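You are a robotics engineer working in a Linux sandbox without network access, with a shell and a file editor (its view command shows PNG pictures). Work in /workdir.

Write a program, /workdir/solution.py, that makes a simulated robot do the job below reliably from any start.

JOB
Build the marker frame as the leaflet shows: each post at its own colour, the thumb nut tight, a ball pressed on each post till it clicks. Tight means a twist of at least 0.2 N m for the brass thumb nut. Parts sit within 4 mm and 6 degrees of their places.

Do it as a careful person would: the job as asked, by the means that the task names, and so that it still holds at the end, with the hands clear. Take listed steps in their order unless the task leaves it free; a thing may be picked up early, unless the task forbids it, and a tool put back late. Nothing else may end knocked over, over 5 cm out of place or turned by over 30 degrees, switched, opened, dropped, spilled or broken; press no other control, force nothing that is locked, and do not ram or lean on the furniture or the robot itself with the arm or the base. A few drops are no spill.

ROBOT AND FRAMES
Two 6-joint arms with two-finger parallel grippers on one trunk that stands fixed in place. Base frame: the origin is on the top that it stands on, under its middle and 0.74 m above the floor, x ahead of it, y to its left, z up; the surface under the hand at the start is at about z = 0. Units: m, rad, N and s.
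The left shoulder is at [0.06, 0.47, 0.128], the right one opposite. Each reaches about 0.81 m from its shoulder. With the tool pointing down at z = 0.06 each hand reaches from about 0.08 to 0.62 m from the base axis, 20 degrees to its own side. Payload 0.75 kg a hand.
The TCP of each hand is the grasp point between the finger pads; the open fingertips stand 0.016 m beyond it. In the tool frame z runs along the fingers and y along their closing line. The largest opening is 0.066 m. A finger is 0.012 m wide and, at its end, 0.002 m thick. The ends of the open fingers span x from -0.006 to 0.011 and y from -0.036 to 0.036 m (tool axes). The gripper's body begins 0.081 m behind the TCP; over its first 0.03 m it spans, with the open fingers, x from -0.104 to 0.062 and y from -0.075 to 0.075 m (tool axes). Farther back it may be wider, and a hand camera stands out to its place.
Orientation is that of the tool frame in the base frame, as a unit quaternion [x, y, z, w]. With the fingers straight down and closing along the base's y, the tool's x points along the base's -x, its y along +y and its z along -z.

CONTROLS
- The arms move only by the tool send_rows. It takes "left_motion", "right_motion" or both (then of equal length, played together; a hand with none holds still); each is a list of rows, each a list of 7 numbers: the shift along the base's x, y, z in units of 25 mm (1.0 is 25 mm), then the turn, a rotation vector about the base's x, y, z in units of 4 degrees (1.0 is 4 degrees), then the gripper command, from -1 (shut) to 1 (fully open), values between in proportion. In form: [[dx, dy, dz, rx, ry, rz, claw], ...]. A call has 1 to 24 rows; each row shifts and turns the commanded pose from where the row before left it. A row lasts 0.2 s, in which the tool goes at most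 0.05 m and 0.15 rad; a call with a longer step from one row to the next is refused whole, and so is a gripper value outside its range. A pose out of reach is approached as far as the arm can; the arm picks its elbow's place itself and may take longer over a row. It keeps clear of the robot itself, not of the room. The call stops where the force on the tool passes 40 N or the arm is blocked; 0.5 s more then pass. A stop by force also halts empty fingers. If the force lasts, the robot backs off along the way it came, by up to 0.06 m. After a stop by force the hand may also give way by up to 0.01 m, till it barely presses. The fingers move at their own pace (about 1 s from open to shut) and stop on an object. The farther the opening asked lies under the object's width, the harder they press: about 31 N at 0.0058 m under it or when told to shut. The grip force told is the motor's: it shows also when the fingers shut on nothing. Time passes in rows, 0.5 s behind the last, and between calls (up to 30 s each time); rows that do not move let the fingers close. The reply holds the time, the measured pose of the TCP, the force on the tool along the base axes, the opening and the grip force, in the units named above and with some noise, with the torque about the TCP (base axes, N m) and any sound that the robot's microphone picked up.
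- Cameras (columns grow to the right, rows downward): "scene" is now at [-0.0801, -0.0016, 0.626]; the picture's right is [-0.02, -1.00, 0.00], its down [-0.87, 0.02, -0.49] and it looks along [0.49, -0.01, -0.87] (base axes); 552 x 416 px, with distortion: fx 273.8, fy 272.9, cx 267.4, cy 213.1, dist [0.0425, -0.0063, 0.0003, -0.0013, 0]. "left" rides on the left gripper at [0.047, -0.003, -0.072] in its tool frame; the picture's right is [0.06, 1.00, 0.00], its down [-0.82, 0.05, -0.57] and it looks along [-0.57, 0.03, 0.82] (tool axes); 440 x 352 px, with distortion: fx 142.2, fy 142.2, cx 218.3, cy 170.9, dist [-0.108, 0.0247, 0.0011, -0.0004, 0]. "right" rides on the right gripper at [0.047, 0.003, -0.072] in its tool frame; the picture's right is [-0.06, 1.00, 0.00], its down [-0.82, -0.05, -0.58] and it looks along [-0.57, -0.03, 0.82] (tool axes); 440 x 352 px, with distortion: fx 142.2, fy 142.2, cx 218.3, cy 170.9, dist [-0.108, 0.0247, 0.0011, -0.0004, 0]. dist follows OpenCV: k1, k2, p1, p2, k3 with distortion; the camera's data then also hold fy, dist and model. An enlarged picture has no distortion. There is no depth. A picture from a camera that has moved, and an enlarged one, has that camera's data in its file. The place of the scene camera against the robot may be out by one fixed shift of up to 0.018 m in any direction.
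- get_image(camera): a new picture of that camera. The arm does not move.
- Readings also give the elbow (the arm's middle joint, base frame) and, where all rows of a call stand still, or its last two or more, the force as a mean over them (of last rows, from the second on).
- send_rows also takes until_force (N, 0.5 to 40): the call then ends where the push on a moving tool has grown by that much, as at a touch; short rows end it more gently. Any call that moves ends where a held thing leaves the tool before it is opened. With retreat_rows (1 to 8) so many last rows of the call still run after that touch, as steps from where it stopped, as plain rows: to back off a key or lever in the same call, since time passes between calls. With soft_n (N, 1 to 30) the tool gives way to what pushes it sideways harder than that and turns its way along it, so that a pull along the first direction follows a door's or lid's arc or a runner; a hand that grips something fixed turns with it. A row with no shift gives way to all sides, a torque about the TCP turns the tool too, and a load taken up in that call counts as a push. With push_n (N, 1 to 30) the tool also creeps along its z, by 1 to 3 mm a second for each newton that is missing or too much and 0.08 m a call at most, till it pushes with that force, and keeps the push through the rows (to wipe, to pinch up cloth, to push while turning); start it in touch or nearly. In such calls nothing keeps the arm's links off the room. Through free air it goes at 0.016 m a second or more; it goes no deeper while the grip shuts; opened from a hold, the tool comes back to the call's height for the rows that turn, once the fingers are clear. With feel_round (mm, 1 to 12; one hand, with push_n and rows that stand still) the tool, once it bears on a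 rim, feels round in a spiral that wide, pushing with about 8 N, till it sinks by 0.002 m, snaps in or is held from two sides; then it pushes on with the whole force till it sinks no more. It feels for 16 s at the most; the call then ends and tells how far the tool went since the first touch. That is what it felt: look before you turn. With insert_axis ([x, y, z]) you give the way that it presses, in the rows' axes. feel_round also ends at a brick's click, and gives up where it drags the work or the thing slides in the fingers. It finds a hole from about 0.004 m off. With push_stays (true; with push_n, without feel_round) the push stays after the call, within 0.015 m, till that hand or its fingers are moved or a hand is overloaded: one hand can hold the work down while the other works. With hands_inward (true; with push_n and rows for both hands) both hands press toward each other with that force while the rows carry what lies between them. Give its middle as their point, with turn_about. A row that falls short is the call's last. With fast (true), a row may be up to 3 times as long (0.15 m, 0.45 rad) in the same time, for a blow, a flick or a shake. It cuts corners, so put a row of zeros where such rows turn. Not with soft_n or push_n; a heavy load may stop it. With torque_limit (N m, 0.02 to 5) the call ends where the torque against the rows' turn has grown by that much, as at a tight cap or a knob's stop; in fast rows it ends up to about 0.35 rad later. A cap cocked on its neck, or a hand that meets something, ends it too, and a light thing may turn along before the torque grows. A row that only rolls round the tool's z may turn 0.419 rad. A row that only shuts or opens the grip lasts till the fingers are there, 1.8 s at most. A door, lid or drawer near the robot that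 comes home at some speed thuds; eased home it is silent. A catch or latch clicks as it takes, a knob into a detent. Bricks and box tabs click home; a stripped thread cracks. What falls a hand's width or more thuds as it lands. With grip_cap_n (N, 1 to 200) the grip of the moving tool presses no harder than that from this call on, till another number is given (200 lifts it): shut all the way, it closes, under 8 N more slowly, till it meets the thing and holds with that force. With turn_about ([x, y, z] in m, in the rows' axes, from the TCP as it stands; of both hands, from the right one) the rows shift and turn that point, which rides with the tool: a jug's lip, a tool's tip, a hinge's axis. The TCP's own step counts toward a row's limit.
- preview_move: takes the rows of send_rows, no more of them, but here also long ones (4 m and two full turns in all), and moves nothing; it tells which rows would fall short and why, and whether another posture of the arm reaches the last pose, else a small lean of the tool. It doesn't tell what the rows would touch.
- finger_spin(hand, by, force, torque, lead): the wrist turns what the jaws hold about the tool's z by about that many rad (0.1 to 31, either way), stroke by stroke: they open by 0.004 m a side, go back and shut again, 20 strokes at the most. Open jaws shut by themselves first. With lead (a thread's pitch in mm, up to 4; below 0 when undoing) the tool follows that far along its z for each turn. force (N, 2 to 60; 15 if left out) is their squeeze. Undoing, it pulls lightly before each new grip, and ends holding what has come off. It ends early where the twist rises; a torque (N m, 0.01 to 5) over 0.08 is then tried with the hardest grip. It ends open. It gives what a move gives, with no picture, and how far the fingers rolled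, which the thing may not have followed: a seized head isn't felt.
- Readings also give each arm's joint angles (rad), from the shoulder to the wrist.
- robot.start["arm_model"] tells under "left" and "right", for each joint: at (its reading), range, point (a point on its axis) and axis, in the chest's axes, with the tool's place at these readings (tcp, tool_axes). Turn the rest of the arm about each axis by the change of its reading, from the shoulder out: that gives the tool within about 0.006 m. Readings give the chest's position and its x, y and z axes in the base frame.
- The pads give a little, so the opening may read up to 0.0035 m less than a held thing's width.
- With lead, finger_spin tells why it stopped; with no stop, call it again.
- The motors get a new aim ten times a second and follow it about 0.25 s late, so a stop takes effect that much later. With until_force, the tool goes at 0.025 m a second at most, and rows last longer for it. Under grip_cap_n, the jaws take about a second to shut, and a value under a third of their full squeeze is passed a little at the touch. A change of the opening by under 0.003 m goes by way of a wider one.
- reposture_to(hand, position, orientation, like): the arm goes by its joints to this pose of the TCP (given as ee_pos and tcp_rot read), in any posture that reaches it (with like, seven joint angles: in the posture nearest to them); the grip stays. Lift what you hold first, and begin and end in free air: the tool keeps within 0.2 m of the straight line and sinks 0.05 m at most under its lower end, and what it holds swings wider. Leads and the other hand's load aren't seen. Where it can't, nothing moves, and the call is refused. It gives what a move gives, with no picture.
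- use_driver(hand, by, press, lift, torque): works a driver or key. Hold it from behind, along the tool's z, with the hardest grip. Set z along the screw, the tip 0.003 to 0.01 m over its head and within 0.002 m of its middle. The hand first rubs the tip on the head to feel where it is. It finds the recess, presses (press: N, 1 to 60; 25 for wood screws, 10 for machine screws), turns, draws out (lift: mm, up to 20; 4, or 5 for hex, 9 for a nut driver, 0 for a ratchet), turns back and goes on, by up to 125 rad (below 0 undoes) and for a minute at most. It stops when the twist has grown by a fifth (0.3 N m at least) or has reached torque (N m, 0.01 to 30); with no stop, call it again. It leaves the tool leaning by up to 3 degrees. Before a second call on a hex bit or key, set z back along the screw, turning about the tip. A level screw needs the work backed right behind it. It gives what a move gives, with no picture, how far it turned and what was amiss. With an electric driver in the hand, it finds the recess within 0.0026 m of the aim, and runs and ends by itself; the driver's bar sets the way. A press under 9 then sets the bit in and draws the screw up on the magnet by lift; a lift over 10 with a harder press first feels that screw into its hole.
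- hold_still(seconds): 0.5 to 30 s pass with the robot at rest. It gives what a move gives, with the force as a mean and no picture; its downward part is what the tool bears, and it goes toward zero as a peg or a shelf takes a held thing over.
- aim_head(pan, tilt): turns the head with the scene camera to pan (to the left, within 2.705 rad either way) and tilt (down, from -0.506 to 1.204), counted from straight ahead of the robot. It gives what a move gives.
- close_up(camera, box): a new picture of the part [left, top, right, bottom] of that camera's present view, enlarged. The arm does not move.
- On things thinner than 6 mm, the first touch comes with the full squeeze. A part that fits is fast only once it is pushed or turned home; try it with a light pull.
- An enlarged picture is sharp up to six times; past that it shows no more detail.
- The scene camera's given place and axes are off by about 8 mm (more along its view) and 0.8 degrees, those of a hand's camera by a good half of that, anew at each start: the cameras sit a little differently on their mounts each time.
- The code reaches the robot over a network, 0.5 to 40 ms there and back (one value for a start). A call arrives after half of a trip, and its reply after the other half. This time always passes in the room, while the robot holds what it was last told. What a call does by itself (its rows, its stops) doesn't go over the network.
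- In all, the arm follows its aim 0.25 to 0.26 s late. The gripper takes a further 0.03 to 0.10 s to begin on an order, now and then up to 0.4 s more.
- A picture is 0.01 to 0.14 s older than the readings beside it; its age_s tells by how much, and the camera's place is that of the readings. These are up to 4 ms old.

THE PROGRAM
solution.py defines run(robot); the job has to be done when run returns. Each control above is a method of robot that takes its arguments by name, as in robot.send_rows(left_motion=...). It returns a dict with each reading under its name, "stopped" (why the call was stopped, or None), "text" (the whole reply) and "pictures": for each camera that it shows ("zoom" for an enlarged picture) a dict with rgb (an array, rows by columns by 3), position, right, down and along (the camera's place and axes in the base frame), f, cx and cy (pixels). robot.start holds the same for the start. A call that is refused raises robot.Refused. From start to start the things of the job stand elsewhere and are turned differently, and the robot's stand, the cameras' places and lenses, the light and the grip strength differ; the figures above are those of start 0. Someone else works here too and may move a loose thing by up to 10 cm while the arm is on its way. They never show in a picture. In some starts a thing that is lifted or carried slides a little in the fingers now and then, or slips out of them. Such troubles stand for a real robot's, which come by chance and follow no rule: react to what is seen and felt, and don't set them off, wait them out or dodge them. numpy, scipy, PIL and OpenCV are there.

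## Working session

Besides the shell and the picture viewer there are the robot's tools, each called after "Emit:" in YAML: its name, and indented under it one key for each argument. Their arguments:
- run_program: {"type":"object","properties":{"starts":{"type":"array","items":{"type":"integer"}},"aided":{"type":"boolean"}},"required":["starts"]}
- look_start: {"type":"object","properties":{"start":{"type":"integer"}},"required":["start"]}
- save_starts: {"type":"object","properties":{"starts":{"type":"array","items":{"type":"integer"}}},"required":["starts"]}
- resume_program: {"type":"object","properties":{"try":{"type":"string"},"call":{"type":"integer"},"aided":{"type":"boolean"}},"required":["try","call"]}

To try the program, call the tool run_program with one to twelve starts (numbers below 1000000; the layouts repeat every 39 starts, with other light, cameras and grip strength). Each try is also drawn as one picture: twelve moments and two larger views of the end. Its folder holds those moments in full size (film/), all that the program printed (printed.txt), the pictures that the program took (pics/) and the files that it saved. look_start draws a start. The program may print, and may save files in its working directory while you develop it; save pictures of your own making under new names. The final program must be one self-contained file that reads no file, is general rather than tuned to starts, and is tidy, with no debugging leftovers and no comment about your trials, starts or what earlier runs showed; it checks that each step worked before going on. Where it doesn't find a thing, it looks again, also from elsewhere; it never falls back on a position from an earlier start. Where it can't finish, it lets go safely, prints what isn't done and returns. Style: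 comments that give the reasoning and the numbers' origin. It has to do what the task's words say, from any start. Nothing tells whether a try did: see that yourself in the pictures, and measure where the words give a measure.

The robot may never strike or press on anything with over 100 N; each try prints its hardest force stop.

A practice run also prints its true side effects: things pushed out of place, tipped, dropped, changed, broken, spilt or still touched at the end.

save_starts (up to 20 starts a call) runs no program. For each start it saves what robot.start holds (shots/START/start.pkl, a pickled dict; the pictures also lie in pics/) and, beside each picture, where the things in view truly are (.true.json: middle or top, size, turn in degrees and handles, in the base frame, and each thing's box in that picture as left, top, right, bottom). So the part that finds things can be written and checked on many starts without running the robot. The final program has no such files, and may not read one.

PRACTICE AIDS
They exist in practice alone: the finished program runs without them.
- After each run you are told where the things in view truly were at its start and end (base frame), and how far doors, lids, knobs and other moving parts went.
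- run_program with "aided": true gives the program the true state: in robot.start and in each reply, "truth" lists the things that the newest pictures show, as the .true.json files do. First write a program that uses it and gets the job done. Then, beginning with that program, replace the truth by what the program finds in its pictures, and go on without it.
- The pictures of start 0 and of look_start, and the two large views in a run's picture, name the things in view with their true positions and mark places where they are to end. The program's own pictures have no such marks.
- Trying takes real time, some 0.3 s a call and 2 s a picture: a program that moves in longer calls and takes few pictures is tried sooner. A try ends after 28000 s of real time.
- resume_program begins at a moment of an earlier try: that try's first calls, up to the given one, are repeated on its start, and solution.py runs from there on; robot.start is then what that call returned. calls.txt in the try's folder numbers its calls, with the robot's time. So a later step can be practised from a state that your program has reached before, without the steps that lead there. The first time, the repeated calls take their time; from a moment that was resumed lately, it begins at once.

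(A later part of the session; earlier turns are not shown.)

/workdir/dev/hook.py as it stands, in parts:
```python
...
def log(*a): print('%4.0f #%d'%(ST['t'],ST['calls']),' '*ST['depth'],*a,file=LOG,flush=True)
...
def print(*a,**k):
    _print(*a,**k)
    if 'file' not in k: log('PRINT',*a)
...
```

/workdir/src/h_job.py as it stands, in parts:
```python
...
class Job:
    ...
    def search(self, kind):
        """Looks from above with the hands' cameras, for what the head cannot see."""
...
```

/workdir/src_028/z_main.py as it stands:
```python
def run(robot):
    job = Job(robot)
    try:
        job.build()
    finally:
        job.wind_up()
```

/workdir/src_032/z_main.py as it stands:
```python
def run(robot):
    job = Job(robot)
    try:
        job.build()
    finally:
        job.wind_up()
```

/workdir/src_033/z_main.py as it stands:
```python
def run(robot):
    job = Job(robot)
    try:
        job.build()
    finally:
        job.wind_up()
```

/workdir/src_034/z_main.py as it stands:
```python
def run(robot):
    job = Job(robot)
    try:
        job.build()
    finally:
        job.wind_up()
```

```bash
cd /workdir; grep -A150 -m1 "PLAN cross bar" runs/036_start125/log.txt | grep -v "same sup\|sight_seat\|measure_skew\|^ *[0-9]* #[0-9]*  o[0-9]*$" | sed 's/tray\[[^]]*\] t0 rack\[[^]]*\] t0//; s/  */ /g' | cut -c1-165 | head -100
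```

```text
 676 #627 PLAN cross bar right cost 8.3 bar[433 -38 -3] t1 lean -12 
 695 #634 take bar[430 -40 -3] t0 sup 0.70 n 86 [-3. -2.1 0. -0.1 -0.2 0. ] o106
 700 #639 take bar[430 -40 -3] t0 sup 0.78 n 199 [-0.1 -0.1 0.3 0.3 -0.2 -0.1] o107
 705 #645 check_hold bar[432 -41 20] t1 sup 0.88 n 120 [-0.2 -0.1 -0. -0. 0. -0.3] o108
 705 #645 check_hold bar[432 -41 20] t0 sup 0.90 n 123 [-0.2 -0.1 -0.1 -0. -0. -0.4] o109
 705 #645 held w 23.5 32.9 [ 0. -0. -0.9 0. 0.1 0. ]
 718 #652 check_hold bar[275 22 149] t0 sup 0.95 n 118 [ 0.1 0.1 -0.1 -0. -0. -0.3] o110
 718 #652 check_hold bar[275 22 149] t0 sup 0.96 n 119 [ 0.2 0.2 -0.1 -0.1 -0. -0.3] o111
 727 #664 mouth [ 2. 1.1 23.1 0.2 -0.5 0.1] 1.3
 730 #665 {'push_n': 8} F [-0.6, 1.7, 7.7] T [-0.1, 0.2, 0.06] w 0.0235 []
 732 #666 {'push_n': 1} F [-0.8, -4.0, 4.3] T [0.18, 0.03, 0.06] w 0.0235 []
 738 #667 {'push_n': 9, 'feel_round': 3} F [3.3, 7.1, 5.0] T [-0.03, 0.04, 0.07] w 0.0235 ['stopped in row 10 (right hand): it sank and bears again, or is held from 
 741 #668 {'push_n': 1} F [2.8, 7.3, 3.1] T [-0.21, 0.16, -0.03] w 0.0235 []
 741 #668 home True [ 0.6 0.6 -2.6 -1. 0. 0.4]
 744 #673 skew -0.4
 744 #673 judge bar[276 22 84] t1 sup 0.82 n 91 [-0.1 0.7 -0.3 -0.7 -0. -0. ] o116
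 756 #689 survey plate[277 22 0] t0 red[284 334 4] t0 nut[ 266 -424 0] t2 yellow[195 342 4] t1 ball[ 211 -273 27] t0 ball[ 276 -249 27] t1
 756 #689 PLAN thumb nut right cost 3.7 nut[ 266 -424 0] t2 lean -1 
 769 #694 take nut[ 262 -424 -2] t2 sup 0.95 n 88 [-4.3 0.2 -2.1 -1. 0.6 0. ] o118
 774 #700 take nut[ 262 -424 -2] t1 sup 0.92 n 197 [ 0.3 -0.2 0.2 -0.8 -0.9 0. ] o119
 778 #705 check_hold nut[ 261 -423 23] t1 sup 0.85 n 102 [ 0.1 0.2 0.4 -0. -0. 0. ] o120
 778 #705 check_hold nut[ 261 -423 23] t1 sup 0.89 n 107 [ 0.1 0.1 0.6 -0.4 -0.5 0. ] o121
 778 #705 held w 24.5 32.4 [-0.5 -0.1 1.2 0.7 0.1 0. ]
 781 #706 {} F [3.9, 0.8, 1.8] T [-0.11, 0.22, -0.01] w 0.0 ['stopped in row 10 (right hand): the held thing left the tool; the commanded pose is now the measured on
 781 #706 PRINT Setback: the fingers have lost the nut
 788 #720 survey plate[277 22 0] t0 red[284 334 4] t0 yellow[195 342 4] t1 ball[ 211 -273 27] t0 ball[ 276 -249 27] t1 nut[ 271 -441 0] t2
 788 #720 PLAN thumb nut right cost 4.4 nut[ 271 -441 0] t2 lean -1 
 803 #727 take nut[ 267 -441 -2] t1 sup 0.95 n 94 [-4.3 -0.2 -1.8 -1. 0.1 0. ] o123
 806 #731 take nut[ 267 -441 -2] t2 sup 0.91 n 204 [-0.1 0.2 -0.2 -0. 0.5 0. ] o124
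 811 #736 check_hold nut[ 267 -441 21] t2 sup 0.87 n 109 [ 0.2 0.7 0.4 -0. -0. 0. ] o125
 811 #736 check_hold nut[ 267 -441 21] t2 sup 0.88 n 110 [ 0.2 0.7 0.4 -0.2 -0.3 0. ] o126
 811 #736 held w 24.8 33.4 [ 0.1 0. 0.7 -0. -0.2 0. ]
 823 #746 check_hold nut[275 21 161] t1 sup 0.87 n 104 [-0.6 -0.6 0.3 0. -0. -0. ] o127
 823 #746 check_hold nut[275 21 161] t1 sup 0.89 n 107 [-0.5 -0.4 0.4 0.8 -0.2 -0. ] o128
 823 #746 skew -0.6
 831 #755 skew -0.7
 834 #758 mouth [ 0.6 0.5 16.1 -0.6 0.9 0. ] 1.9
 839 #760 {'torque_limit': 0.12} F [6.2, 12.2, 3.8] T [-0.21, 0.22, 0.03] w 0.0248 []
 839 #760 home True [-0.1 -0.6 4.5 -1.4 1.7 0. ]
 843 #765 skew -0.5
 843 #765 judge nut[277 21 101] t1 sup 0.86 n 114 [ 0.3 -0.2 5. 0.2 0.1 0. ] o135
 858 #781 survey plate[277 22 0] t0 red[284 334 4] t0 yellow[195 342 4] t1 ball[ 211 -273 27] t0 ball[ 276 -249 27] t1
 874 #789 skew -0.5
 874 #789 judge nut[276 22 101] t1 sup 0.87 n 109 [-0. -0.5 5.4 0.7 0.7 -0. ] o139
 884 #796 {'torque_limit': 0.12} F [6.1, -12.5, 6.6] T [0.24, -0.1, 0.03] w 0.0241 []
 890 #802 skew -0.4
 890 #802 judge nut[276 22 100] t1 sup 0.90 n 114 [-0. -0.1 5. 0.4 0.9 0. ] o142
 899 #808 {'torque_limit': 0.12} F [3.3, -6.6, 7.7] T [0.27, 0.07, 0.05] w 0.0248 []
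 906 #814 skew -0.4
 906 #814 judge nut[276 22 99] t0 sup 0.85 n 110 [ 0.2 -0.2 4.2 0.2 -0.1 0. ] o145
 914 #819 {'torque_limit': 0.12} F [3.5, -7.2, 6.7] T [0.27, -0.07, 0.03] w 0.0248 []
 921 #825 skew -0.5
 921 #825 judge nut[276 22 99] t0 sup 0.88 n 113 [ 0.1 -0.1 3.2 0.4 0.4 0. ] o148
 927 #829 {'torque_limit': 0.12} F [4.5, -8.8, 7.5] T [0.29, 0.05, 0.0] w 0.0241 []
 934 #835 skew -0.5
 934 #835 judge nut[276 22 98] t1 sup 0.87 n 110 [ 0.2 -0.1 2.4 0.5 -0.1 0. ] o151
 942 #840 {'torque_limit': 0.12} F [4.7, -10.6, 6.0] T [0.2, 0.02, 0.03] w 0.0241 []
 949 #846 skew -0.5
 949 #846 judge nut[276 22 97] t0 sup 0.87 n 109 [ 0.2 -0.2 1.6 0.1 0. 0. ] o154
 960 #855 {'torque_limit': 0.12} F [3.9, -7.3, 5.3] T [0.2, 0.02, 0.04] w 0.0248 []
 967 #861 skew -0.5
 967 #861 judge nut[276 22 96] t0 sup 0.89 n 112 [0.1 0. 0.4 0.2 0.3 0. ] o157
 974 #866 {'torque_limit': 0.12} F [-2.6, 7.7, -1.3] T [-0.53, -0.18, -0.08] w 0.0241 ['stopped in row 14 (left hand): the torque grew by the amount asked; the comma
 980 #872 skew -0.4
 980 #872 judge nut[275 22 95] t0 sup 0.93 n 112 [-0.1 -0. 0.4 0.3 0.6 0. ] o160
 988 #881 {'torque_limit': 0.35} F [-3.7, 6.9, -0.7] T [-0.19, -0.23, 0.33] w 0.0252 []
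 993 #887 skew 3.9
 993 #887 judge nut[276 22 95] t1 sup 0.91 n 108 [-0.1 0.2 0.2 0.1 -0.4 -0. ] o163
 999 #893 {'torque_limit': 0.22} F [-2.3, 4.2, -0.2] T [-0.14, -0.25, -0.14] w 0.0241 ['stopped in row 3 (left hand): the torque grew by the amount asked; the comman
1002 #898 skew 4.0
1002 #898 judge nut[276 22 96] t0 sup 0.88 n 105 [-0.2 0.4 0.3 -0.2 -0.1 -0. ] o166
1013 #913 survey plate[277 22 0] t0 red[284 334 4] t0 yellow[195 342 4] t1 ball[ 211 -273 27] t0 ball[ 276 -249 27] t1
1013 #913 PLAN red post at (96, 0) mm on the bar left cost 1.6 red[284 334 4] t0 lean 22 
1026 #918 take red[287 333 4] t1 sup 0.90 n 60 [ 2.6 -0.5 0.5 -0.5 -0.1 0. ] o168
1032 #925 take red[286 333 5] t1 sup 0.91 n 139 [-0.2 -0.3 0.2 -0.3 0.1 -0. ] o169
1038 #931 check_hold red[284 334 30] t1 sup 0.86 n 84 [ 0.1 0.8 1. -0. -0.2 0. ] o170
1038 #931 check_hold red[284 334 30] t0 sup 0.89 n 84 [ 0.2 0.7 0.4 1.4 -0.6 0. ] o171
1038 #931 held w 8.5 33.1 [ 0.8 -0.1 -1. -0.1 -0.1 0.1]
1048 #938 check_hold red[285 -74 143] t1 sup 0.90 n 79 [ 0.1 -0.2 -0.5 0.1 0.1 0. ] o172
1048 #938 check_hold red[285 -74 143] t2 sup 0.98 n 85 [ 0.1 -0. -0.5 1.6 0.6 0. ] o173
1048 #938 skew 3.9
1053 #945 skew 3.9
1056 #948 mouth [-0.1 -0.4 16.1 0. -0. 0. ] 3.6
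1058 #949 {'push_n': 8} F [2.4, -5.2, 10.8] T [0.38, 0.08, 0.04] w 0.0085 []
1061 #950 {'push_n': 1} F [2.7, -5.2, 7.0] T [0.22, 0.05, 0.0] w 0.0085 []
1061 #950 home True [ 0.7 -0.6 0. -0.9 -0.5 -0. ]
1065 #955 skew 3.8
1065 #955 judge red[282 -74 95] t1 sup 0.84 n 69 [ 0.2 -0.2 -0.2 0.9 0.2 -0. ] o180
1076 #970 survey plate[277 22 0] t0 yellow[195 342 4] t1 ball[ 211 -273 27] t0 ball[ 276 -249 27] t1
1076 #970 PLAN yellow post at (-58, 0) mm on the bar left cost 1.7 yellow[195 342 4] t1 lean 12 
1093 #976 take yellow[197 343 3] t3 sup 0.89 n 50 [ 2.4 1.2 -0.7 -3.4 0.3 -0. ] o182
1097 #981 take yellow[197 344 4] t3 sup 0.84 n 118 [-0. 0.4 0.7 0.9 -0.1 0. ] o183
1102 #986 check_hold yellow[195 347 28] t2 sup 0.70 n 69 [ 0.1 1.6 -1.6 0.2 -0.1 0. ] o184
1102 #986 check_hold yellow[195 348 29] t0 sup 0.90 n 86 [ 0.1 2.2 -0.4 2.5 -0.2 0. ] o185
1102 #986 held w 8.5 33.7 [-2.4 -0.1 0. 0.1 -2.9 -0. ]
1114 #994 check_hold yellow[272 79 206] t0 sup 0.82 n 63 [-0.2 0.2 0.5 0. 0. -0. ] o186
```

```bash
cd /workdir; cat > dev/sk.py <<'E'
import re,glob,sys
for f in sum([sorted(glob.glob(f'/workdir/runs/{r}_*/log.txt')) for r in sys.argv[1:]],[]):
    ev=[];sk=None
    for l in open(f):
        m=re.search(r' skew (-?[\d.]+)$',l)
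        if m: sk=m[1]
        m=re.search(r'judge nut.*\[([^\]]*)\] o',l)
        if m: ev.append('(%s z%s)'%(sk,m[1].replace('-',' -').split()[2]))
        m=re.search(r"torque_limit': ([\d.]+)} F \[(.*?)\] T \[(.*?)\] w ([\d.]+) \[(?:.*?row (\d+))?",l)
        if m: ev.append('%s:%s'%(m[1][1:],'r'+m[5] if m[5] else '-')+('' if m[1]=='0.12' else '/'+m[3].split()[-1]))
    k=next((i for i,e in enumerate(ev) if e.startswith('.12:r')),None)
    if k: print(f[14:-8].replace('_start','_'),ev[1][:5],' '.join(ev[k-1:])[:170])
E
python3 dev/sk.py 032 034 035 036
```

```text
032_16 .12:- .12:- .12:r14 .35:-/0.24 .22:r3/-0.17
032_17 .12:- .12:- .12:r3 .35:-/0.2 .22:r4/-0.04
032_18 .12:- .12:- .12:r4 .35:-/0.19 .22:r9/-0.07
032_22 .12:- .12:- .12:r4 .35:r2/-0.24
032_23 .12:- .12:- .12:r5 .35:-/0.29 .22:r4/-0.13
032_28 .12:- .12:- .12:r4 .35:-/0.32 .22:r7/-0.02
032_29 .12:- .12:- .12:r3 .35:-/0.09 .22:r10/-0.04
032_81 .12:- .12:- .12:r3 .35:-/0.38 .22:r7/-0.03
032_82 .12:- .12:- .12:r4 .35:r2/-0.08
034_100 (-0.2 (-0.4 z0.1) .12:r4 (-0.4 z-0.2) .35:-/0.26 (-0.5 z-0.4) .22:r7/-0.06 (-0.4 z0.3)
034_101 (0.3  (0.2 z-0.2) .12:r3 (0.3 z-0.6) .35:-/0.13 (0.3 z-0.4) .22:r10/-0.06 (0.3 z-0.5)
034_102 (0.8  (0.6 z-0.3) .12:r3 (0.6 z-0.2) .35:-/0.12 (0.6 z-0.6) .22:-/0.17 (0.6 z-0.5) .12:r2 (0.7 z-0.2) .35:-/0.16 (0.7 z-0.3) .22:r4/-0.07 (0.6 z-0.3)
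034_103 (0.4  (0.5 z-0.4) .12:r3 (0.3 z-0.2) .35:-/0.12 (0.3 z-0.7) .22:r10/-0.13 (0.3 z-0.1)
034_104 (-0.1 (-0.1 z-0.3) .12:r3 (-0.1 z0.3) .35:-/0.12 (-0.0 z-0.) .22:r3/-0.2 (-0.0 z-0.1)
034_106 (-0.2 (-0.4 z-0.2) .12:r3 (-0.4 z-0.4) .35:-/0.22 (-0.4 z-0.2) .22:r8/-0.06 (-0.4 z-0.2)
034_107 (-0.0 (0.0 z-0.1) .12:r6 (-0.1 z0.) .35:-/0.16 (-0.0 z0.1) .22:r4/-0.08 (-0.0 z0.1)
034_108 (-0.7 (-0.7 z-0.3) .12:r3 (-0.6 z-0.1) .35:r2/-0.11 (-0.7 z-0.6)
034_109 (0.1  (0.1 z-0.4) .12:r4 (0.2 z0.2) .35:-/0.23 (0.1 z-0.4) .22:r6/-0.04 (0.2 z-0.1)
034_110 (0.1  (-0.0 z0.7) .12:r3 (0.1 z0.3) .35:-/0.41 (0.1 z0.1) .22:r6/-0.02 (0.1 z0.4)
034_111 (-0.2 (0.0 z-1.1) .12:r3 (-0.1 z-0.5) .35:-/0.21 (-0.0 z-0.7) .22:r9/-0.16 (-0.0 z-0.6)
035_111 (-0.1 (0.0 z-1.3) .12:r3 (0.1 z-0.2) .35:-/0.3 (0.1 z-0.4) .22:r3/-0.22 (0.1 z-0.3)
035_112 (-0.4 (-0.2 z-0.7) .12:r3 (-0.2 z-0.7) .35:r2/-0.1 (-0.2 z-0.6)
035_113 (0.1  (0.0 z0.2) .12:r3 (0.1 z-0.3) .35:-/0.38 (0.1 z0.2) .22:r6/-0.04 (0.2 z-0.5)
035_114 (0.5  (0.4 z0.) .12:r3 (0.6 z-0.6) .35:r2/-0.01 (0.6 z-0.9)
035_116 (0.0  (0.1 z0.3) .12:r14 (0.1 z-0.8) .35:-/0.34 (0.2 z-0.6) .22:r6/0.01 (0.1 z-0.7)
035_131 (0.1  (-0.1 z-0.1) .12:r3 (0.0 z-0.1) .35:-/0.16 (0.0 z-0.) .22:r10/-0.06 (0.0 z-0.)
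035_136 (-0.5 (-0.4 z0.7) .12:r5 (-0.6 z0.7) .35:-/0.25 (-0.6 z0.3) .22:r8/-0.04 (-0.6 z0.)
035_147 (-0.4 (-0.4 z0.2) .12:r14 (-0.3 z0.5) .35:-/0.2 (-0.3 z0.3) .22:r3/-0.04 (-0.3 z0.)
036_117 (0.3  (0.5 z0.5) .12:r14 (0.4 z0.3) .35:-/0.46 (0.4 z0.2) .22:r6/-0.01 (0.4 z-0.)
036_118 (-0.1 (0.0 z-0.7) .12:r3 (-0.1 z-0.5) .35:-/0.18 (-0.1 z-0.6) .22:r3/-0.07 (-0.2 z-0.2)
036_121 (0.5  (0.5 z-0.3) .12:r8 (0.3 z0.6) .35:-/0.14 (0.2 z0.2) .22:r11/-0.09 (0.2 z-0.4)
036_122 (-0.0 (-0.0 z-0.5) .12:r3 (0.0 z-0.2) .35:-/0.44 (0.1 z0.1) .22:r6/-0.05 (0.1 z0.2)
036_123 (0.2  (0.3 z0.7) .12:r5 (0.2 z0.6) .35:-/0.42 (0.2 z0.7) .22:r6/-0.09 (0.3 z0.4)
036_124 (-0.0 (-0.1 z-0.3) .12:r5 (-0.1 z0.2) .35:r2/-0.09 (-0.1 z-0.5)
036_125 (-0.5 (-0.5 z0.4) .12:r14 (-0.4 z0.4) .35:-/0.33 (3.9 z0.2) .22:r3/-0.14 (4.0 z0.3)
036_126 (-0.1 (-0.2 z-0.1) .12:r3 (-0.2 z0.1) .35:-/0.01 (-0.2 z0.3) .22:r11/-0.05 (-0.2 z0.5)
036_127 (-0.1 (0.1 z-0.5) .12:r3 (-0.0 z0.2) .35:r2/-0.14 (-0.0 z-0.8)
036_128 (0.5  (0.2 z0.) .12:r14 (0.1 z0.6) .35:-/0.21 (0.1 z-0.4) .22:r3/-0.12 (0.0 z-0.3)
036_130 (-0.0 (0.0 z-0.9) .12:r6 (-0.0 z-0.4) .35:-/0.19 (-0.0 z-0.1) .22:r3/-0.06 (-0.0 z-0.3)
036_132 (0.4  (0.3 z0.4) .12:r6 (0.4 z-0.4) .35:-/0.05 (0.4 z-0.1) .22:r15/-0.05 (0.4 z-0.8)
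```

```bash
cd /workdir; ls; wc -l src/*; cat dev/mk.sh; ls runs | tail -30
```

```text
dev
pics
runs
shots
solution.py
src
src_014
src_024
src_028
src_032
src_033
src_034
start0
view
   292 src/a_geometry.py
   105 src/b_models.py
   266 src/c_vision.py
   186 src/d_arm.py
   345 src/e_planning.py
    61 src/f_calibration.py
   300 src/g_survey.py
   501 src/h_job.py
     6 src/z_main.py
  2062 total
#!/bin/bash
# usage: mk.sh [tail files]  -> concatenates src into solution.py
cd /workdir
cat src/[a-y]*.py ${@:-src/z_main.py} > solution.py
python3 -c "import ast;ast.parse(open('/workdir/solution.py').read())"
034_start106
034_start107
034_start108
034_start109
034_start110
034_start111
035_start105
035_start111
035_start112
035_start113
035_start114
035_start115
035_start116
035_start119
035_start120
035_start131
035_start136
035_start147
036_start117
036_start118
036_start121
036_start122
036_start123
036_start124
036_start125
036_start126
036_start127
036_start128
036_start130
036_start132
```

```bash
cd /workdir; cat src/h_job.py | head -420
```

```text
# -------------------------------------------------------------------- the job

HOVER = 20 * MM  # the height from which a hand takes its first close look
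STROKE = 2.7  # the wrist rolls between this angle either way, 0.4 rad short of its limits
# Twists in N m: that the nut is down (it runs at 0.03), the most that it is given, and the one
# that it has to bear afterwards. The pads skid at about 0.01 for each newton of grip.
SNUG, FIRM, TIGHT = 0.12, 0.35, 0.22
# Where each attempt at a seat aims, in mm across and along the jaws' closing line. A part enters
# from about 1.5 mm off, and the camera judges "across" worst, since it looks partly that way.
AIMS = [(0, 0), (0, 0), (2, 0), (-2, 0), (0, 1.5), (0, -1.5), (3.5, 0), (-3.5, 0)]
LIGHTLY, FIRMLY = 8, 13  # pushes in N; the first seats any part that is lined up
TRIES = 8  # for each step
TRUSTING, WARY = 0.05, 0.12  # cautions for check_hold, by how likely the part is to have shifted


class Job:
    def __init__(self, robot):
        self.arms = [Arm(robot, side) for side in ("left", "right")]
        self.head, self.pan = Head(robot), robot.start["head pan, tilt"][0]
        self.table = Table(robot_body([arm.shoulder for arm in self.arms]))
        self.steps = leaflet()
        self.bar, self.nut = (step for step in self.steps if step.kind in ("bar", "nut"))
        self.troubles = Setback, robot.Refused
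        self.calibrated = self.tight = False
        self.shots = {arm: [finger_shot(arm)] for arm in self.arms}
        self.failed = []  # tool poses of grasps that went wrong

    # Getting one's bearings.

    def park(self):
        relief = self.table.relief()
        for arm in self.arms:
            if not arm.held and arm.jaws < arm.width - 2 * MM:  # shut on what it did not mean to take
                self.release(arm)
            park(arm, relief)

    def face_plate(self, pans):
        """Turns the head till it sees the plate, and returns the plate's pose in its camera."""
        for pan in pans:
            self.head.aim(pan)
            view = self.head.look()
            site = Survey(view).by_marks(self.table.site(), [], 30, doubts(4, 12, 2, 2))
            if site:
                self.head.gains = self.head.gains * white_balance(view, site)
                return inv(view.frame) @ site.frame
        raise Setback("the plate is not to be seen")

    def calibrate(self):
        """Brings both arms and all three cameras into one frame, with the plate as the gauge."""
        seen = self.face_plate([self.pan, self.pan + 0.6, self.pan - 0.6])
        table, camera = self.table, self.head.camera
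        table.plate = guess = flat(camera.frame @ seen)
        camera.frame = table.plate @ inv(seen)
        table.loose = []
        table.update(self.head.look())
        relief, sightings, mounts = table.relief(), [], {}
        for arm in self.arms:
            arm.offsets, arm.mount = np.zeros(6), arm.told_mount
            mounts[arm] = arm.mount
            for tool in viewpoints(arm, table.plate[:3, 3] + 30 * MM * EZ):
                travel(arm, tool, relief)
                if sighting := self.sight_plate(arm):
                    sightings.append(sighting)
                    table.plate, _ = calibrate(sightings, mounts, guess)
                self.shots[arm].append(finger_shot(arm))
            park(arm, relief)
            mounts[arm] = find_mount(arm, self.shots[arm] + [finger_shot(arm)])
        table.plate, misses = calibrate(sightings, mounts, guess) if sightings else (guess, [])
        agreed = [sighting[0] for sighting, miss in zip(sightings, misses) if miss < 3 * MM]
        camera.frame, table.loose = table.plate @ inv(seen), []
        unmoved = Fit([self.head.look()], table.site(), doubts(0.3, 0.3, 0.1, 0.1)).support > 0.5
        if not unmoved or min(map(agreed.count, self.arms)) < 3:
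            raise Setback("the cameras disagree on where the plate is")
        self.calibrated = True

    def sight_plate(self, arm):
        """A sighting for calibrate(); the arm may yet be off by several degrees."""
        site = self.table.site()
        views = arm.look(site.bounds(20))
        guesses = [site.at(nudged(site.frame, doubts(0, depth, 0, spin)))
                   for depth in (0, -20, 20) for spin in (0, -4, 4)]
        fit = locate(views, guesses, 56, 4, doubts(4, 12, 3, 3))
        fit = Fit(views, fit.thing, doubts(4, 8, 3, 3))
        if fit.support < 0.55:
            return None
        arm.gains = arm.gains * white_balance(views[0], fit.thing) ** 0.5
        return arm, arm.joints, inv(views[0].frame) @ fit.thing.frame

    def survey(self):
        """Looks the table over. A part that has left its seat has to be put there again."""
        table, view = self.table, self.head.look()
        table.update(view)
        for step in list(table.built):
            spare = (sum(thing.kind == step.kind for thing in table.loose)
                     - sum(other.kind == step.kind for other in self.remaining()))
            if spare > 0:
                fit = Fit([view], table.seated(step), doubts(1, 1, 1, 1), [table.site(but=step)])
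                if fit.support < 0.2 and -np.inf < fit.merit < -10 and step is not self.nut:
                    table.take_back(step)

    def search(self, kind):
        """Looks from above with the hands' cameras, for what the head cannot see."""
        table, relief = self.table, self.table.relief()
        for arm in self.arms:
            arm.jaws = WIDE
            for turn, reach in itertools.product((0.2, -0.3, -0.8, -1.3), (0.2, 0.36, 0.52)):
                spot = arm.shoulder * [1, 1, 0] + reach * heading(turn * np.sign(arm.shoulder[1]))
                cost, tool = overhead(arm, spot, 0.22, relief)
                if cost < np.inf:
                    travel(arm, tool, relief)
                    table.discover(Survey(*arm.look(spot + CUBE * [0.15, 0.15, 0])))
                    if any(thing.kind == kind for thing in table.loose):
                        return park(arm, relief)
            park(arm, relief)
        raise Setback(f"no {kind} is to be found")

    # Handling a part.

    def plan(self, step):
        table, seat = self.table, self.table.seated(step)
        if not any(thing.kind == step.kind for thing in table.loose):
            self.search(step.kind)
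        things = [thing for thing in table.loose if thing.kind == step.kind]
        in_the_way = [thing for thing in things if norm((thing.place - seat.place)[:2]) < 15 * MM]
        planners = {thing: Planner(self.arms, table.relief(but=thing), self.failed)
                    for thing in in_the_way or things}
        best = NO_MOVE
        for stops in range(4):
            if best.cost > (REGRASP + 4) * stops:
                for thing, planner in planners.items():
                    best = cheapest([best, planner.route(thing, seat.frame, stops, best.cost)])
        if not best.arm:
            raise Setback(f"no {step.kind} lies so that a hand can bring it to its place")
        return best

    def take(self, move):
        """Goes down on a part in two steps, looking before each, and lifts it."""
        arm, thing, table = move.arm, move.thing, self.table
        width, others = GRIPS[thing.kind].width * MM, table.things(but=thing)

        def grasp(seen, height=0.0):
            return shifted(thing.toward(seen.frame).frame @ inv(move.held.frame), EZ * height)

        arm.jaws = width + JAW_ROOM
        depth = thing.top - apply(grasp(thing), hand_cloud(arm.jaws))[:, 2].min()
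        self.failed.append(grasp(thing))  # till it has proved good
        travel(arm, grasp(thing, depth + HOVER), table.relief())

        table.loose.remove(thing)
        racked = thing.kind in POST_LENGTHS and tilt(thing.frame) < 45 * DEG
        guesses = [thing]
        if not racked and thing.kind != "bar":
            guesses += [other.resting(thing.footing) for other in rests(thing.kind)]
        far = arm.look(thing.bounds(18))
        fit = locate(far, guesses, 14, 2, doubts(2, 3, 3, 3), others, favour=UPRIGHT)
        if fit.support < 0.55:
            raise Setback(f"the {thing.kind} is not where it was seen")
        table.loose.append(fit.thing)
        if norm(swing(thing.axis, fit.thing.axis)) > 12 * DEG:
            self.failed.pop()
            raise Setback(f"the {thing.kind} lies otherwise than it seemed from afar")

        arm.home_in(grasp(fit.thing, max(depth - 30 * MM, 8 * MM)), 1.5)
        near = arm.look(fit.thing.bounds(12))
        seen = locate(near + far, [fit.thing], 6, 1, doubts(2, 2, 2, 2), others, axes=[EZ]).thing
        if Fit(near, seen, doubts(0.5, 0.5, 0.5, 0.5), others).support < 0.45:
            raise Setback(f"the {thing.kind} has moved")
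        arm.home_in(grasp(seen), 1)
        held = seen.at(inv(arm.tool) @ seen.frame)
        arm.grip(0)
        table.loose.pop()
        if abs(arm.width + 1.5 * MM - width) > 3.5 * MM:  # the pads give by up to 3.5 mm
            raise Setback(f"the fingers shut to {arm.width / MM:.0f} mm, which is no {thing.kind}")
        arm.held = centred(held)
        arm.lift(28 * MM)
        self.check_hold(arm, arm.look(arm.load.bounds(10)), TRUSTING)
        self.failed.pop()

    def check_hold(self, arm, views, caution):
        """Sees whether the part has slid between the pads, or swung about them as well.

        Edges behind it can pass for its own, so each bolder account counts
        only if it fits better than the plainer ones by the share `caution`.
        """
        tool, load, others = arm.tool, arm.load, [self.table.site()]
        pivot = load.place if load.kind == "ball" else apply(tool, PAD)
        guesses = [load.at(turned(load.frame, tool[:3, 1] * angle * DEG, pivot))
                   for angle in sorted(range(-40, 41, 5), key=abs)]
        if load.kind == "ball":  # only its stem tells how it is turned, so that must not be hidden
            sight = unit(views[0].eye - load.place)
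            guesses[1:] = [guess for guess in guesses[1:] if guess.axis @ sight < np.cos(35 * DEG)]
        same = Fit(views, load, doubts(0.1, 0.1, 0.2, 0.2), others)
        slid = locate(views, [load], 12, 1, doubts(1, 1, 0.2, 0.2), others, axes=[EZ])
        swung = locate(views, guesses, 12, 1, doubts(1, 1, 3, 2), others, axes=[EZ], favour=caution)
        for fit, to_beat in ((swung, max(slid.merit, same.merit)), (slid, same.merit)):
            if fit.support > 0.45 and fit.merit > to_beat + caution * fit.count:
                arm.held = load.at(inv(tool) @ fit.thing.frame)
                return
        if same.support < 0.35:
            raise Unclear(f"the {load.kind} is not to be made out in the fingers")

    def release(self, arm, least=0.0):
        arm.held = None
        arm.grip(max(arm.width, least) + JAW_ROOM)
        arm.lift(25 * MM)

    def set_down(self, arm, rest):
        """Leaves the held part on the table, turned as `rest` has it."""
        def tool():
            return arm.load.toward(rest).frame @ inv(arm.held.frame)
        travel(arm, shifted(rest, EZ * HOVER) @ inv(arm.held.frame), self.table.relief())
        with contextlib.suppress(Unclear):
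            self.check_hold(arm, arm.look(arm.load.bounds(10)), WARY)
        sunk = min(apply(tool(), hand_cloud(arm.width))[:, 2].min() - MM, 0)
        arm.home_in(shifted(tool(), EZ * (0.5 * MM - sunk)), 1.2, pace=4)
        self.table.loose.append(settled(arm.load))
        self.release(arm)

    def put_aside(self, arm):
        """Sets down a part that is held badly, to take it up anew."""
        relief = self.table.relief()
        spots = Planner(self.arms, relief, []).spots
        angles = (*steady_tilts(arm.held.kind), np.pi / DEG - tilt(arm.held.frame) / DEG)
        for angle in angles:
            move = cheapest((setting_down(Move(0, arm, None, arm.held), angle, spot, relief)
                             for spot in spots), NO_MOVE)
            if move.cost < np.inf:
                return self.set_down(arm, move.rest)
        raise Setback(f"there is no room to set the {arm.held.kind} down")

    # Building.

    def sight_seat(self, arm, step, caution=None):
        """Measures the plate from where the hand is now; given a caution, the held part too."""
        table, site = self.table, self.table.site(but=step)
        mouth = table.seated(step, step.depth).place
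        thing = arm.load if arm.held else table.seated(step)
        views = arm.look(site.bounds(), np.vstack([mouth + CUBE * 22 * MM, thing.bounds(8)]))
        if caution:
            self.check_hold(arm, views[1:], caution)
            thing = arm.load
        fit = locate(views, [site], 8, 2, doubts(2, 2, 1, 1), [thing])
        if fit.support < 0.4:
            raise Setback("the plate is not where it was seen")
        table.plate = fit.thing.frame
        if self.bar in table.built and step is not self.bar:
            self.measure_skew(views, [thing])
            table.plate = Fit(views, table.site(but=step), doubts(1, 1, 0.5, 0.5), [thing]).thing.frame
        return views

    def measure_skew(self, views, others):
        table = self.table
        fit = Fit(views, table.seated(self.bar), doubts(0.4, 0.4, 0.2, 2),
                  [table.site(but=self.bar), *others])
        if fit.support > 0.4:
            table.skew = rotvec(inv(table.plate) @ fit.thing.frame)[2]

    def hover(self, arm, step, tool):
        """Brings the hand over a pose and above all that is built, since the plate may have moved."""
        height = max(step.depth, self.table.site().top - step.seat[2]) + HOVER
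        travel(arm, raised(arm, tool, tool[2, 3] + height), self.table.relief())

    def seat(self, arm, step):
        """Puts the held part in its place and lets go of it."""
        table = self.table
        _, goal = placement(arm, arm.held, table.seated(step).frame, table.relief())
        self.hover(arm, step, goal @ inv(arm.held.frame))
        arm.heard = ""
        try:
            if not any(self.insert(arm, step, attempt) for attempt in range(len(AIMS))):
                raise Setback(f"the {step.kind} does not go in")
        except Setback:
            if arm.held and self.proud(arm, step) > step.depth - 2 * MM:
                raise
            # Lost over its seat, or partly in it and not to be torn out: see how it sits.
        table.built.append(step)
        self.release(arm)
        if step.kind != "ball":
            self.confirm(arm, step)
        elif "snap" not in arm.heard:
            table.take_back(step)
            table.loose.append(table.seated(step))
            raise Setback("the ball has not clicked")

    def proud(self, arm, step):
        return (arm.load.place - self.table.seated(step).place)[2]

    def over_seat(self, arm, step, height):
        """The tool's pose with the held part at a height over its seat."""
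        load = arm.load
        if step is self.nut:  # it is the wrist that has to be upright; the stud rights the nut
            load = load.toward(standing(load.place, -arm.tool[:3, 2]))
        return load.toward(self.table.seated(step, height).frame).frame @ inv(load.frame) @ arm.tool

    def insert(self, arm, step, attempt):
        """One attempt at lining the held part up and driving it home; if in vain, backs out."""
        if step is self.nut:
            arm.roll(-STROKE)
        # The hold is judged from up here, as close to the seat their edges run together.
        planned = arm.held.axis
        self.sight_seat(arm, step, TRUSTING if attempt else WARY)
        if norm(swing(planned, arm.held.axis)) > 12 * DEG:  # the hand might not have room, leaning so
            raise Setback(f"the {step.kind} has swung in the fingers")
        arm.home_in(self.over_seat(arm, step, step.depth + 6 * MM), 1.5)
        self.sight_seat(arm, step)
        closing = unit(arm.tool[:3, 1] * [1, 1, 0])
        aside = np.dot(AIMS[attempt], [np.cross(closing, EZ), closing]) * MM
        mouth = shifted(self.over_seat(arm, step, step.depth + 2 * MM), aside)
        if arm.home_in(mouth, 0.8) > 5:
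            raise Setback(f"the {arm.side} arm does not get the {step.kind} over its seat")
        arm.glide(shifted(self.over_seat(arm, step, step.depth - 3 * MM), aside), pace=2)
        drive = {"nut": self.start_thread, "ball": self.click_on}.get(step.kind, self.press_home)
        if drive(arm, step):
            return True
        sunk = self.proud(arm, step) < -6 * MM
        arm.glide(self.over_seat(arm, step, step.depth + 12 * MM), pace=5)
        self.hover(arm, step, self.over_seat(arm, step, 0))
        if sunk:
            raise Setback(f"there is nothing under the {step.kind} to take it")
        return False

    def press_home(self, arm, step):
        """Presses a post, the bar or the level down, and tells whether it has entered its seat.

        One that has is not pulled out again, as it might take the plate along.
        """
        arm.press(LIGHTLY)
        if self.proud(arm, step) < 2 * MM:
            return True
        if step.kind not in POST_LENGTHS:  # a post is not held firmly enough to feel round
            arm.press(9, feel_round=3)
            return self.proud(arm, step) < 0.75 * min(step.depth, BOSS_HEIGHT * MM)
        # One that stops partway is either stiff in its socket, or has swung aside on the rim.
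        slack = step.depth - 3 * MM
        if self.proud(arm, step) < slack and self.judge(step, self.sight_seat(arm, step)[1:], slack)[1]:
            arm.press(FIRMLY)
            return True
        return False

    def click_on(self, arm, step):
        """Presses a ball on to its pin, and tells whether it has clicked.

        Askew by some 6 degrees, it goes on without a click and would pull the
        post out. Let go for a moment, it rights itself.
        """
        arm.press(LIGHTLY)
        for _ in range(3):
            if "snap" in arm.heard or abs(self.proud(arm, step)) > 5 * MM:
                break
            ball, arm.held = self.table.seated(step), None
            arm.grip(arm.width + JAW_ROOM)
            arm.home_in(shifted(arm.tool, ball.place - apply(arm.tool, DEEP_PAD)), 1)
            arm.grip(0)
            arm.held = centred(ball.at(inv(arm.tool) @ ball.frame))
            arm.press(FIRMLY)
        return "snap" in arm.heard

    def start_thread(self, arm, step):
        arm.glide(self.over_seat(arm, step, (THREAD - 2) * MM), pace=2)
        arm.roll(STROKE, torque_limit=SNUG)
        return self.proud(arm, step) < (THREAD + 2) * MM

    def confirm(self, arm, step):
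        """Checks that a part is in its seat, or the nut on its thread; returns how proud it is."""
        table = self.table
        slack = (THREAD + 2) * MM if step is self.nut else min(step.depth / 2, 3 * MM)
        _, view = self.sight_seat(arm, step)
        thing, sits = self.judge(step, [view], slack)
        if not sits and step is not self.nut:  # one view may mislead, so one from elsewhere is added
            relief, plate = table.relief(), table.plate
            cost, tool = overhead(arm, table.seated(step).place, 0.13, relief)
            if cost < np.inf:
                travel(arm, tool, relief)
                _, other = self.sight_seat(arm, step)
                view.frame = table.plate @ inv(plate) @ view.frame
                thing, sits = self.judge(step, [view, other], slack)
        if not sits:
            table.take_back(step)
            table.loose.append(thing)
            raise Setback(f"the {step.kind} does not sit right")
        return (thing.place - table.seated(step).place)[2]

    def judge(self, step, views, slack):
        """The part as the views show it, and whether it is less than `slack` proud
        and otherwise well within the job's 4 mm and 6 degrees."""
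        table = self.table
        if step is self.bar:
            self.measure_skew(views, [])
        seated = table.seated(step)
        fit = locate(views, [seated], step.depth / MM, 1, doubts(1, 1.5, 1.5, 1),
                     [table.site(but=step)], axes=[EZ])
        off = fit.thing.place - seated.place
        askew = step is self.bar and abs(table.skew) > 2 * DEG  # 3.3 mm at its far socket
        return fit.thing, (fit.support > 0.4 and norm(off[:2]) < 3 * MM and off[2] < slack
                           and tilt(fit.thing.frame) < 6 * DEG and not askew)

    def tighten(self):
        """Runs the nut down stroke by stroke with the wrist, then twists it home."""
        arm = min(self.arms, key=lambda arm: strain(arm, self.pinch(arm, 0, 0)))
        arm.jaws = GRIPS["nut"].width * MM + JAW_ROOM
        travel(arm, self.pinch(arm, 0, 35 * MM), self.table.relief())
        for _ in range(12):  # the thread is 6 turns long, and a stroke 0.86 of one
            if self.stroke(arm, -STROKE, STROKE, SNUG) and (
                    self.stroke(arm, 0, 0.79, FIRM) or self.stroke(arm, 0, 0.7, TIGHT, pace=0.04)):
                break
        else:
            raise Setback("the nut does not come tight")
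        if self.confirm(arm, self.nut) > 2 * MM:
            raise Setback("the nut binds before it is down")
        self.tight = True

    def pinch(self, arm, roll, proud):
        """The tool's pose around the nut, with the last joint at an angle."""
        nut = self.table.seated(self.nut, proud).frame
        joints = arm.inverse(nut @ pointing_down(EZ * (10 * MM + PAD), 0))
        return arm.forward(np.r_[joints[:5], roll + arm.offsets[5]])

    def stroke(self, arm, start, end, torque, pace=0.4):
        """Turns the nut between two angles of the wrist; tells whether it bore that torque.
```

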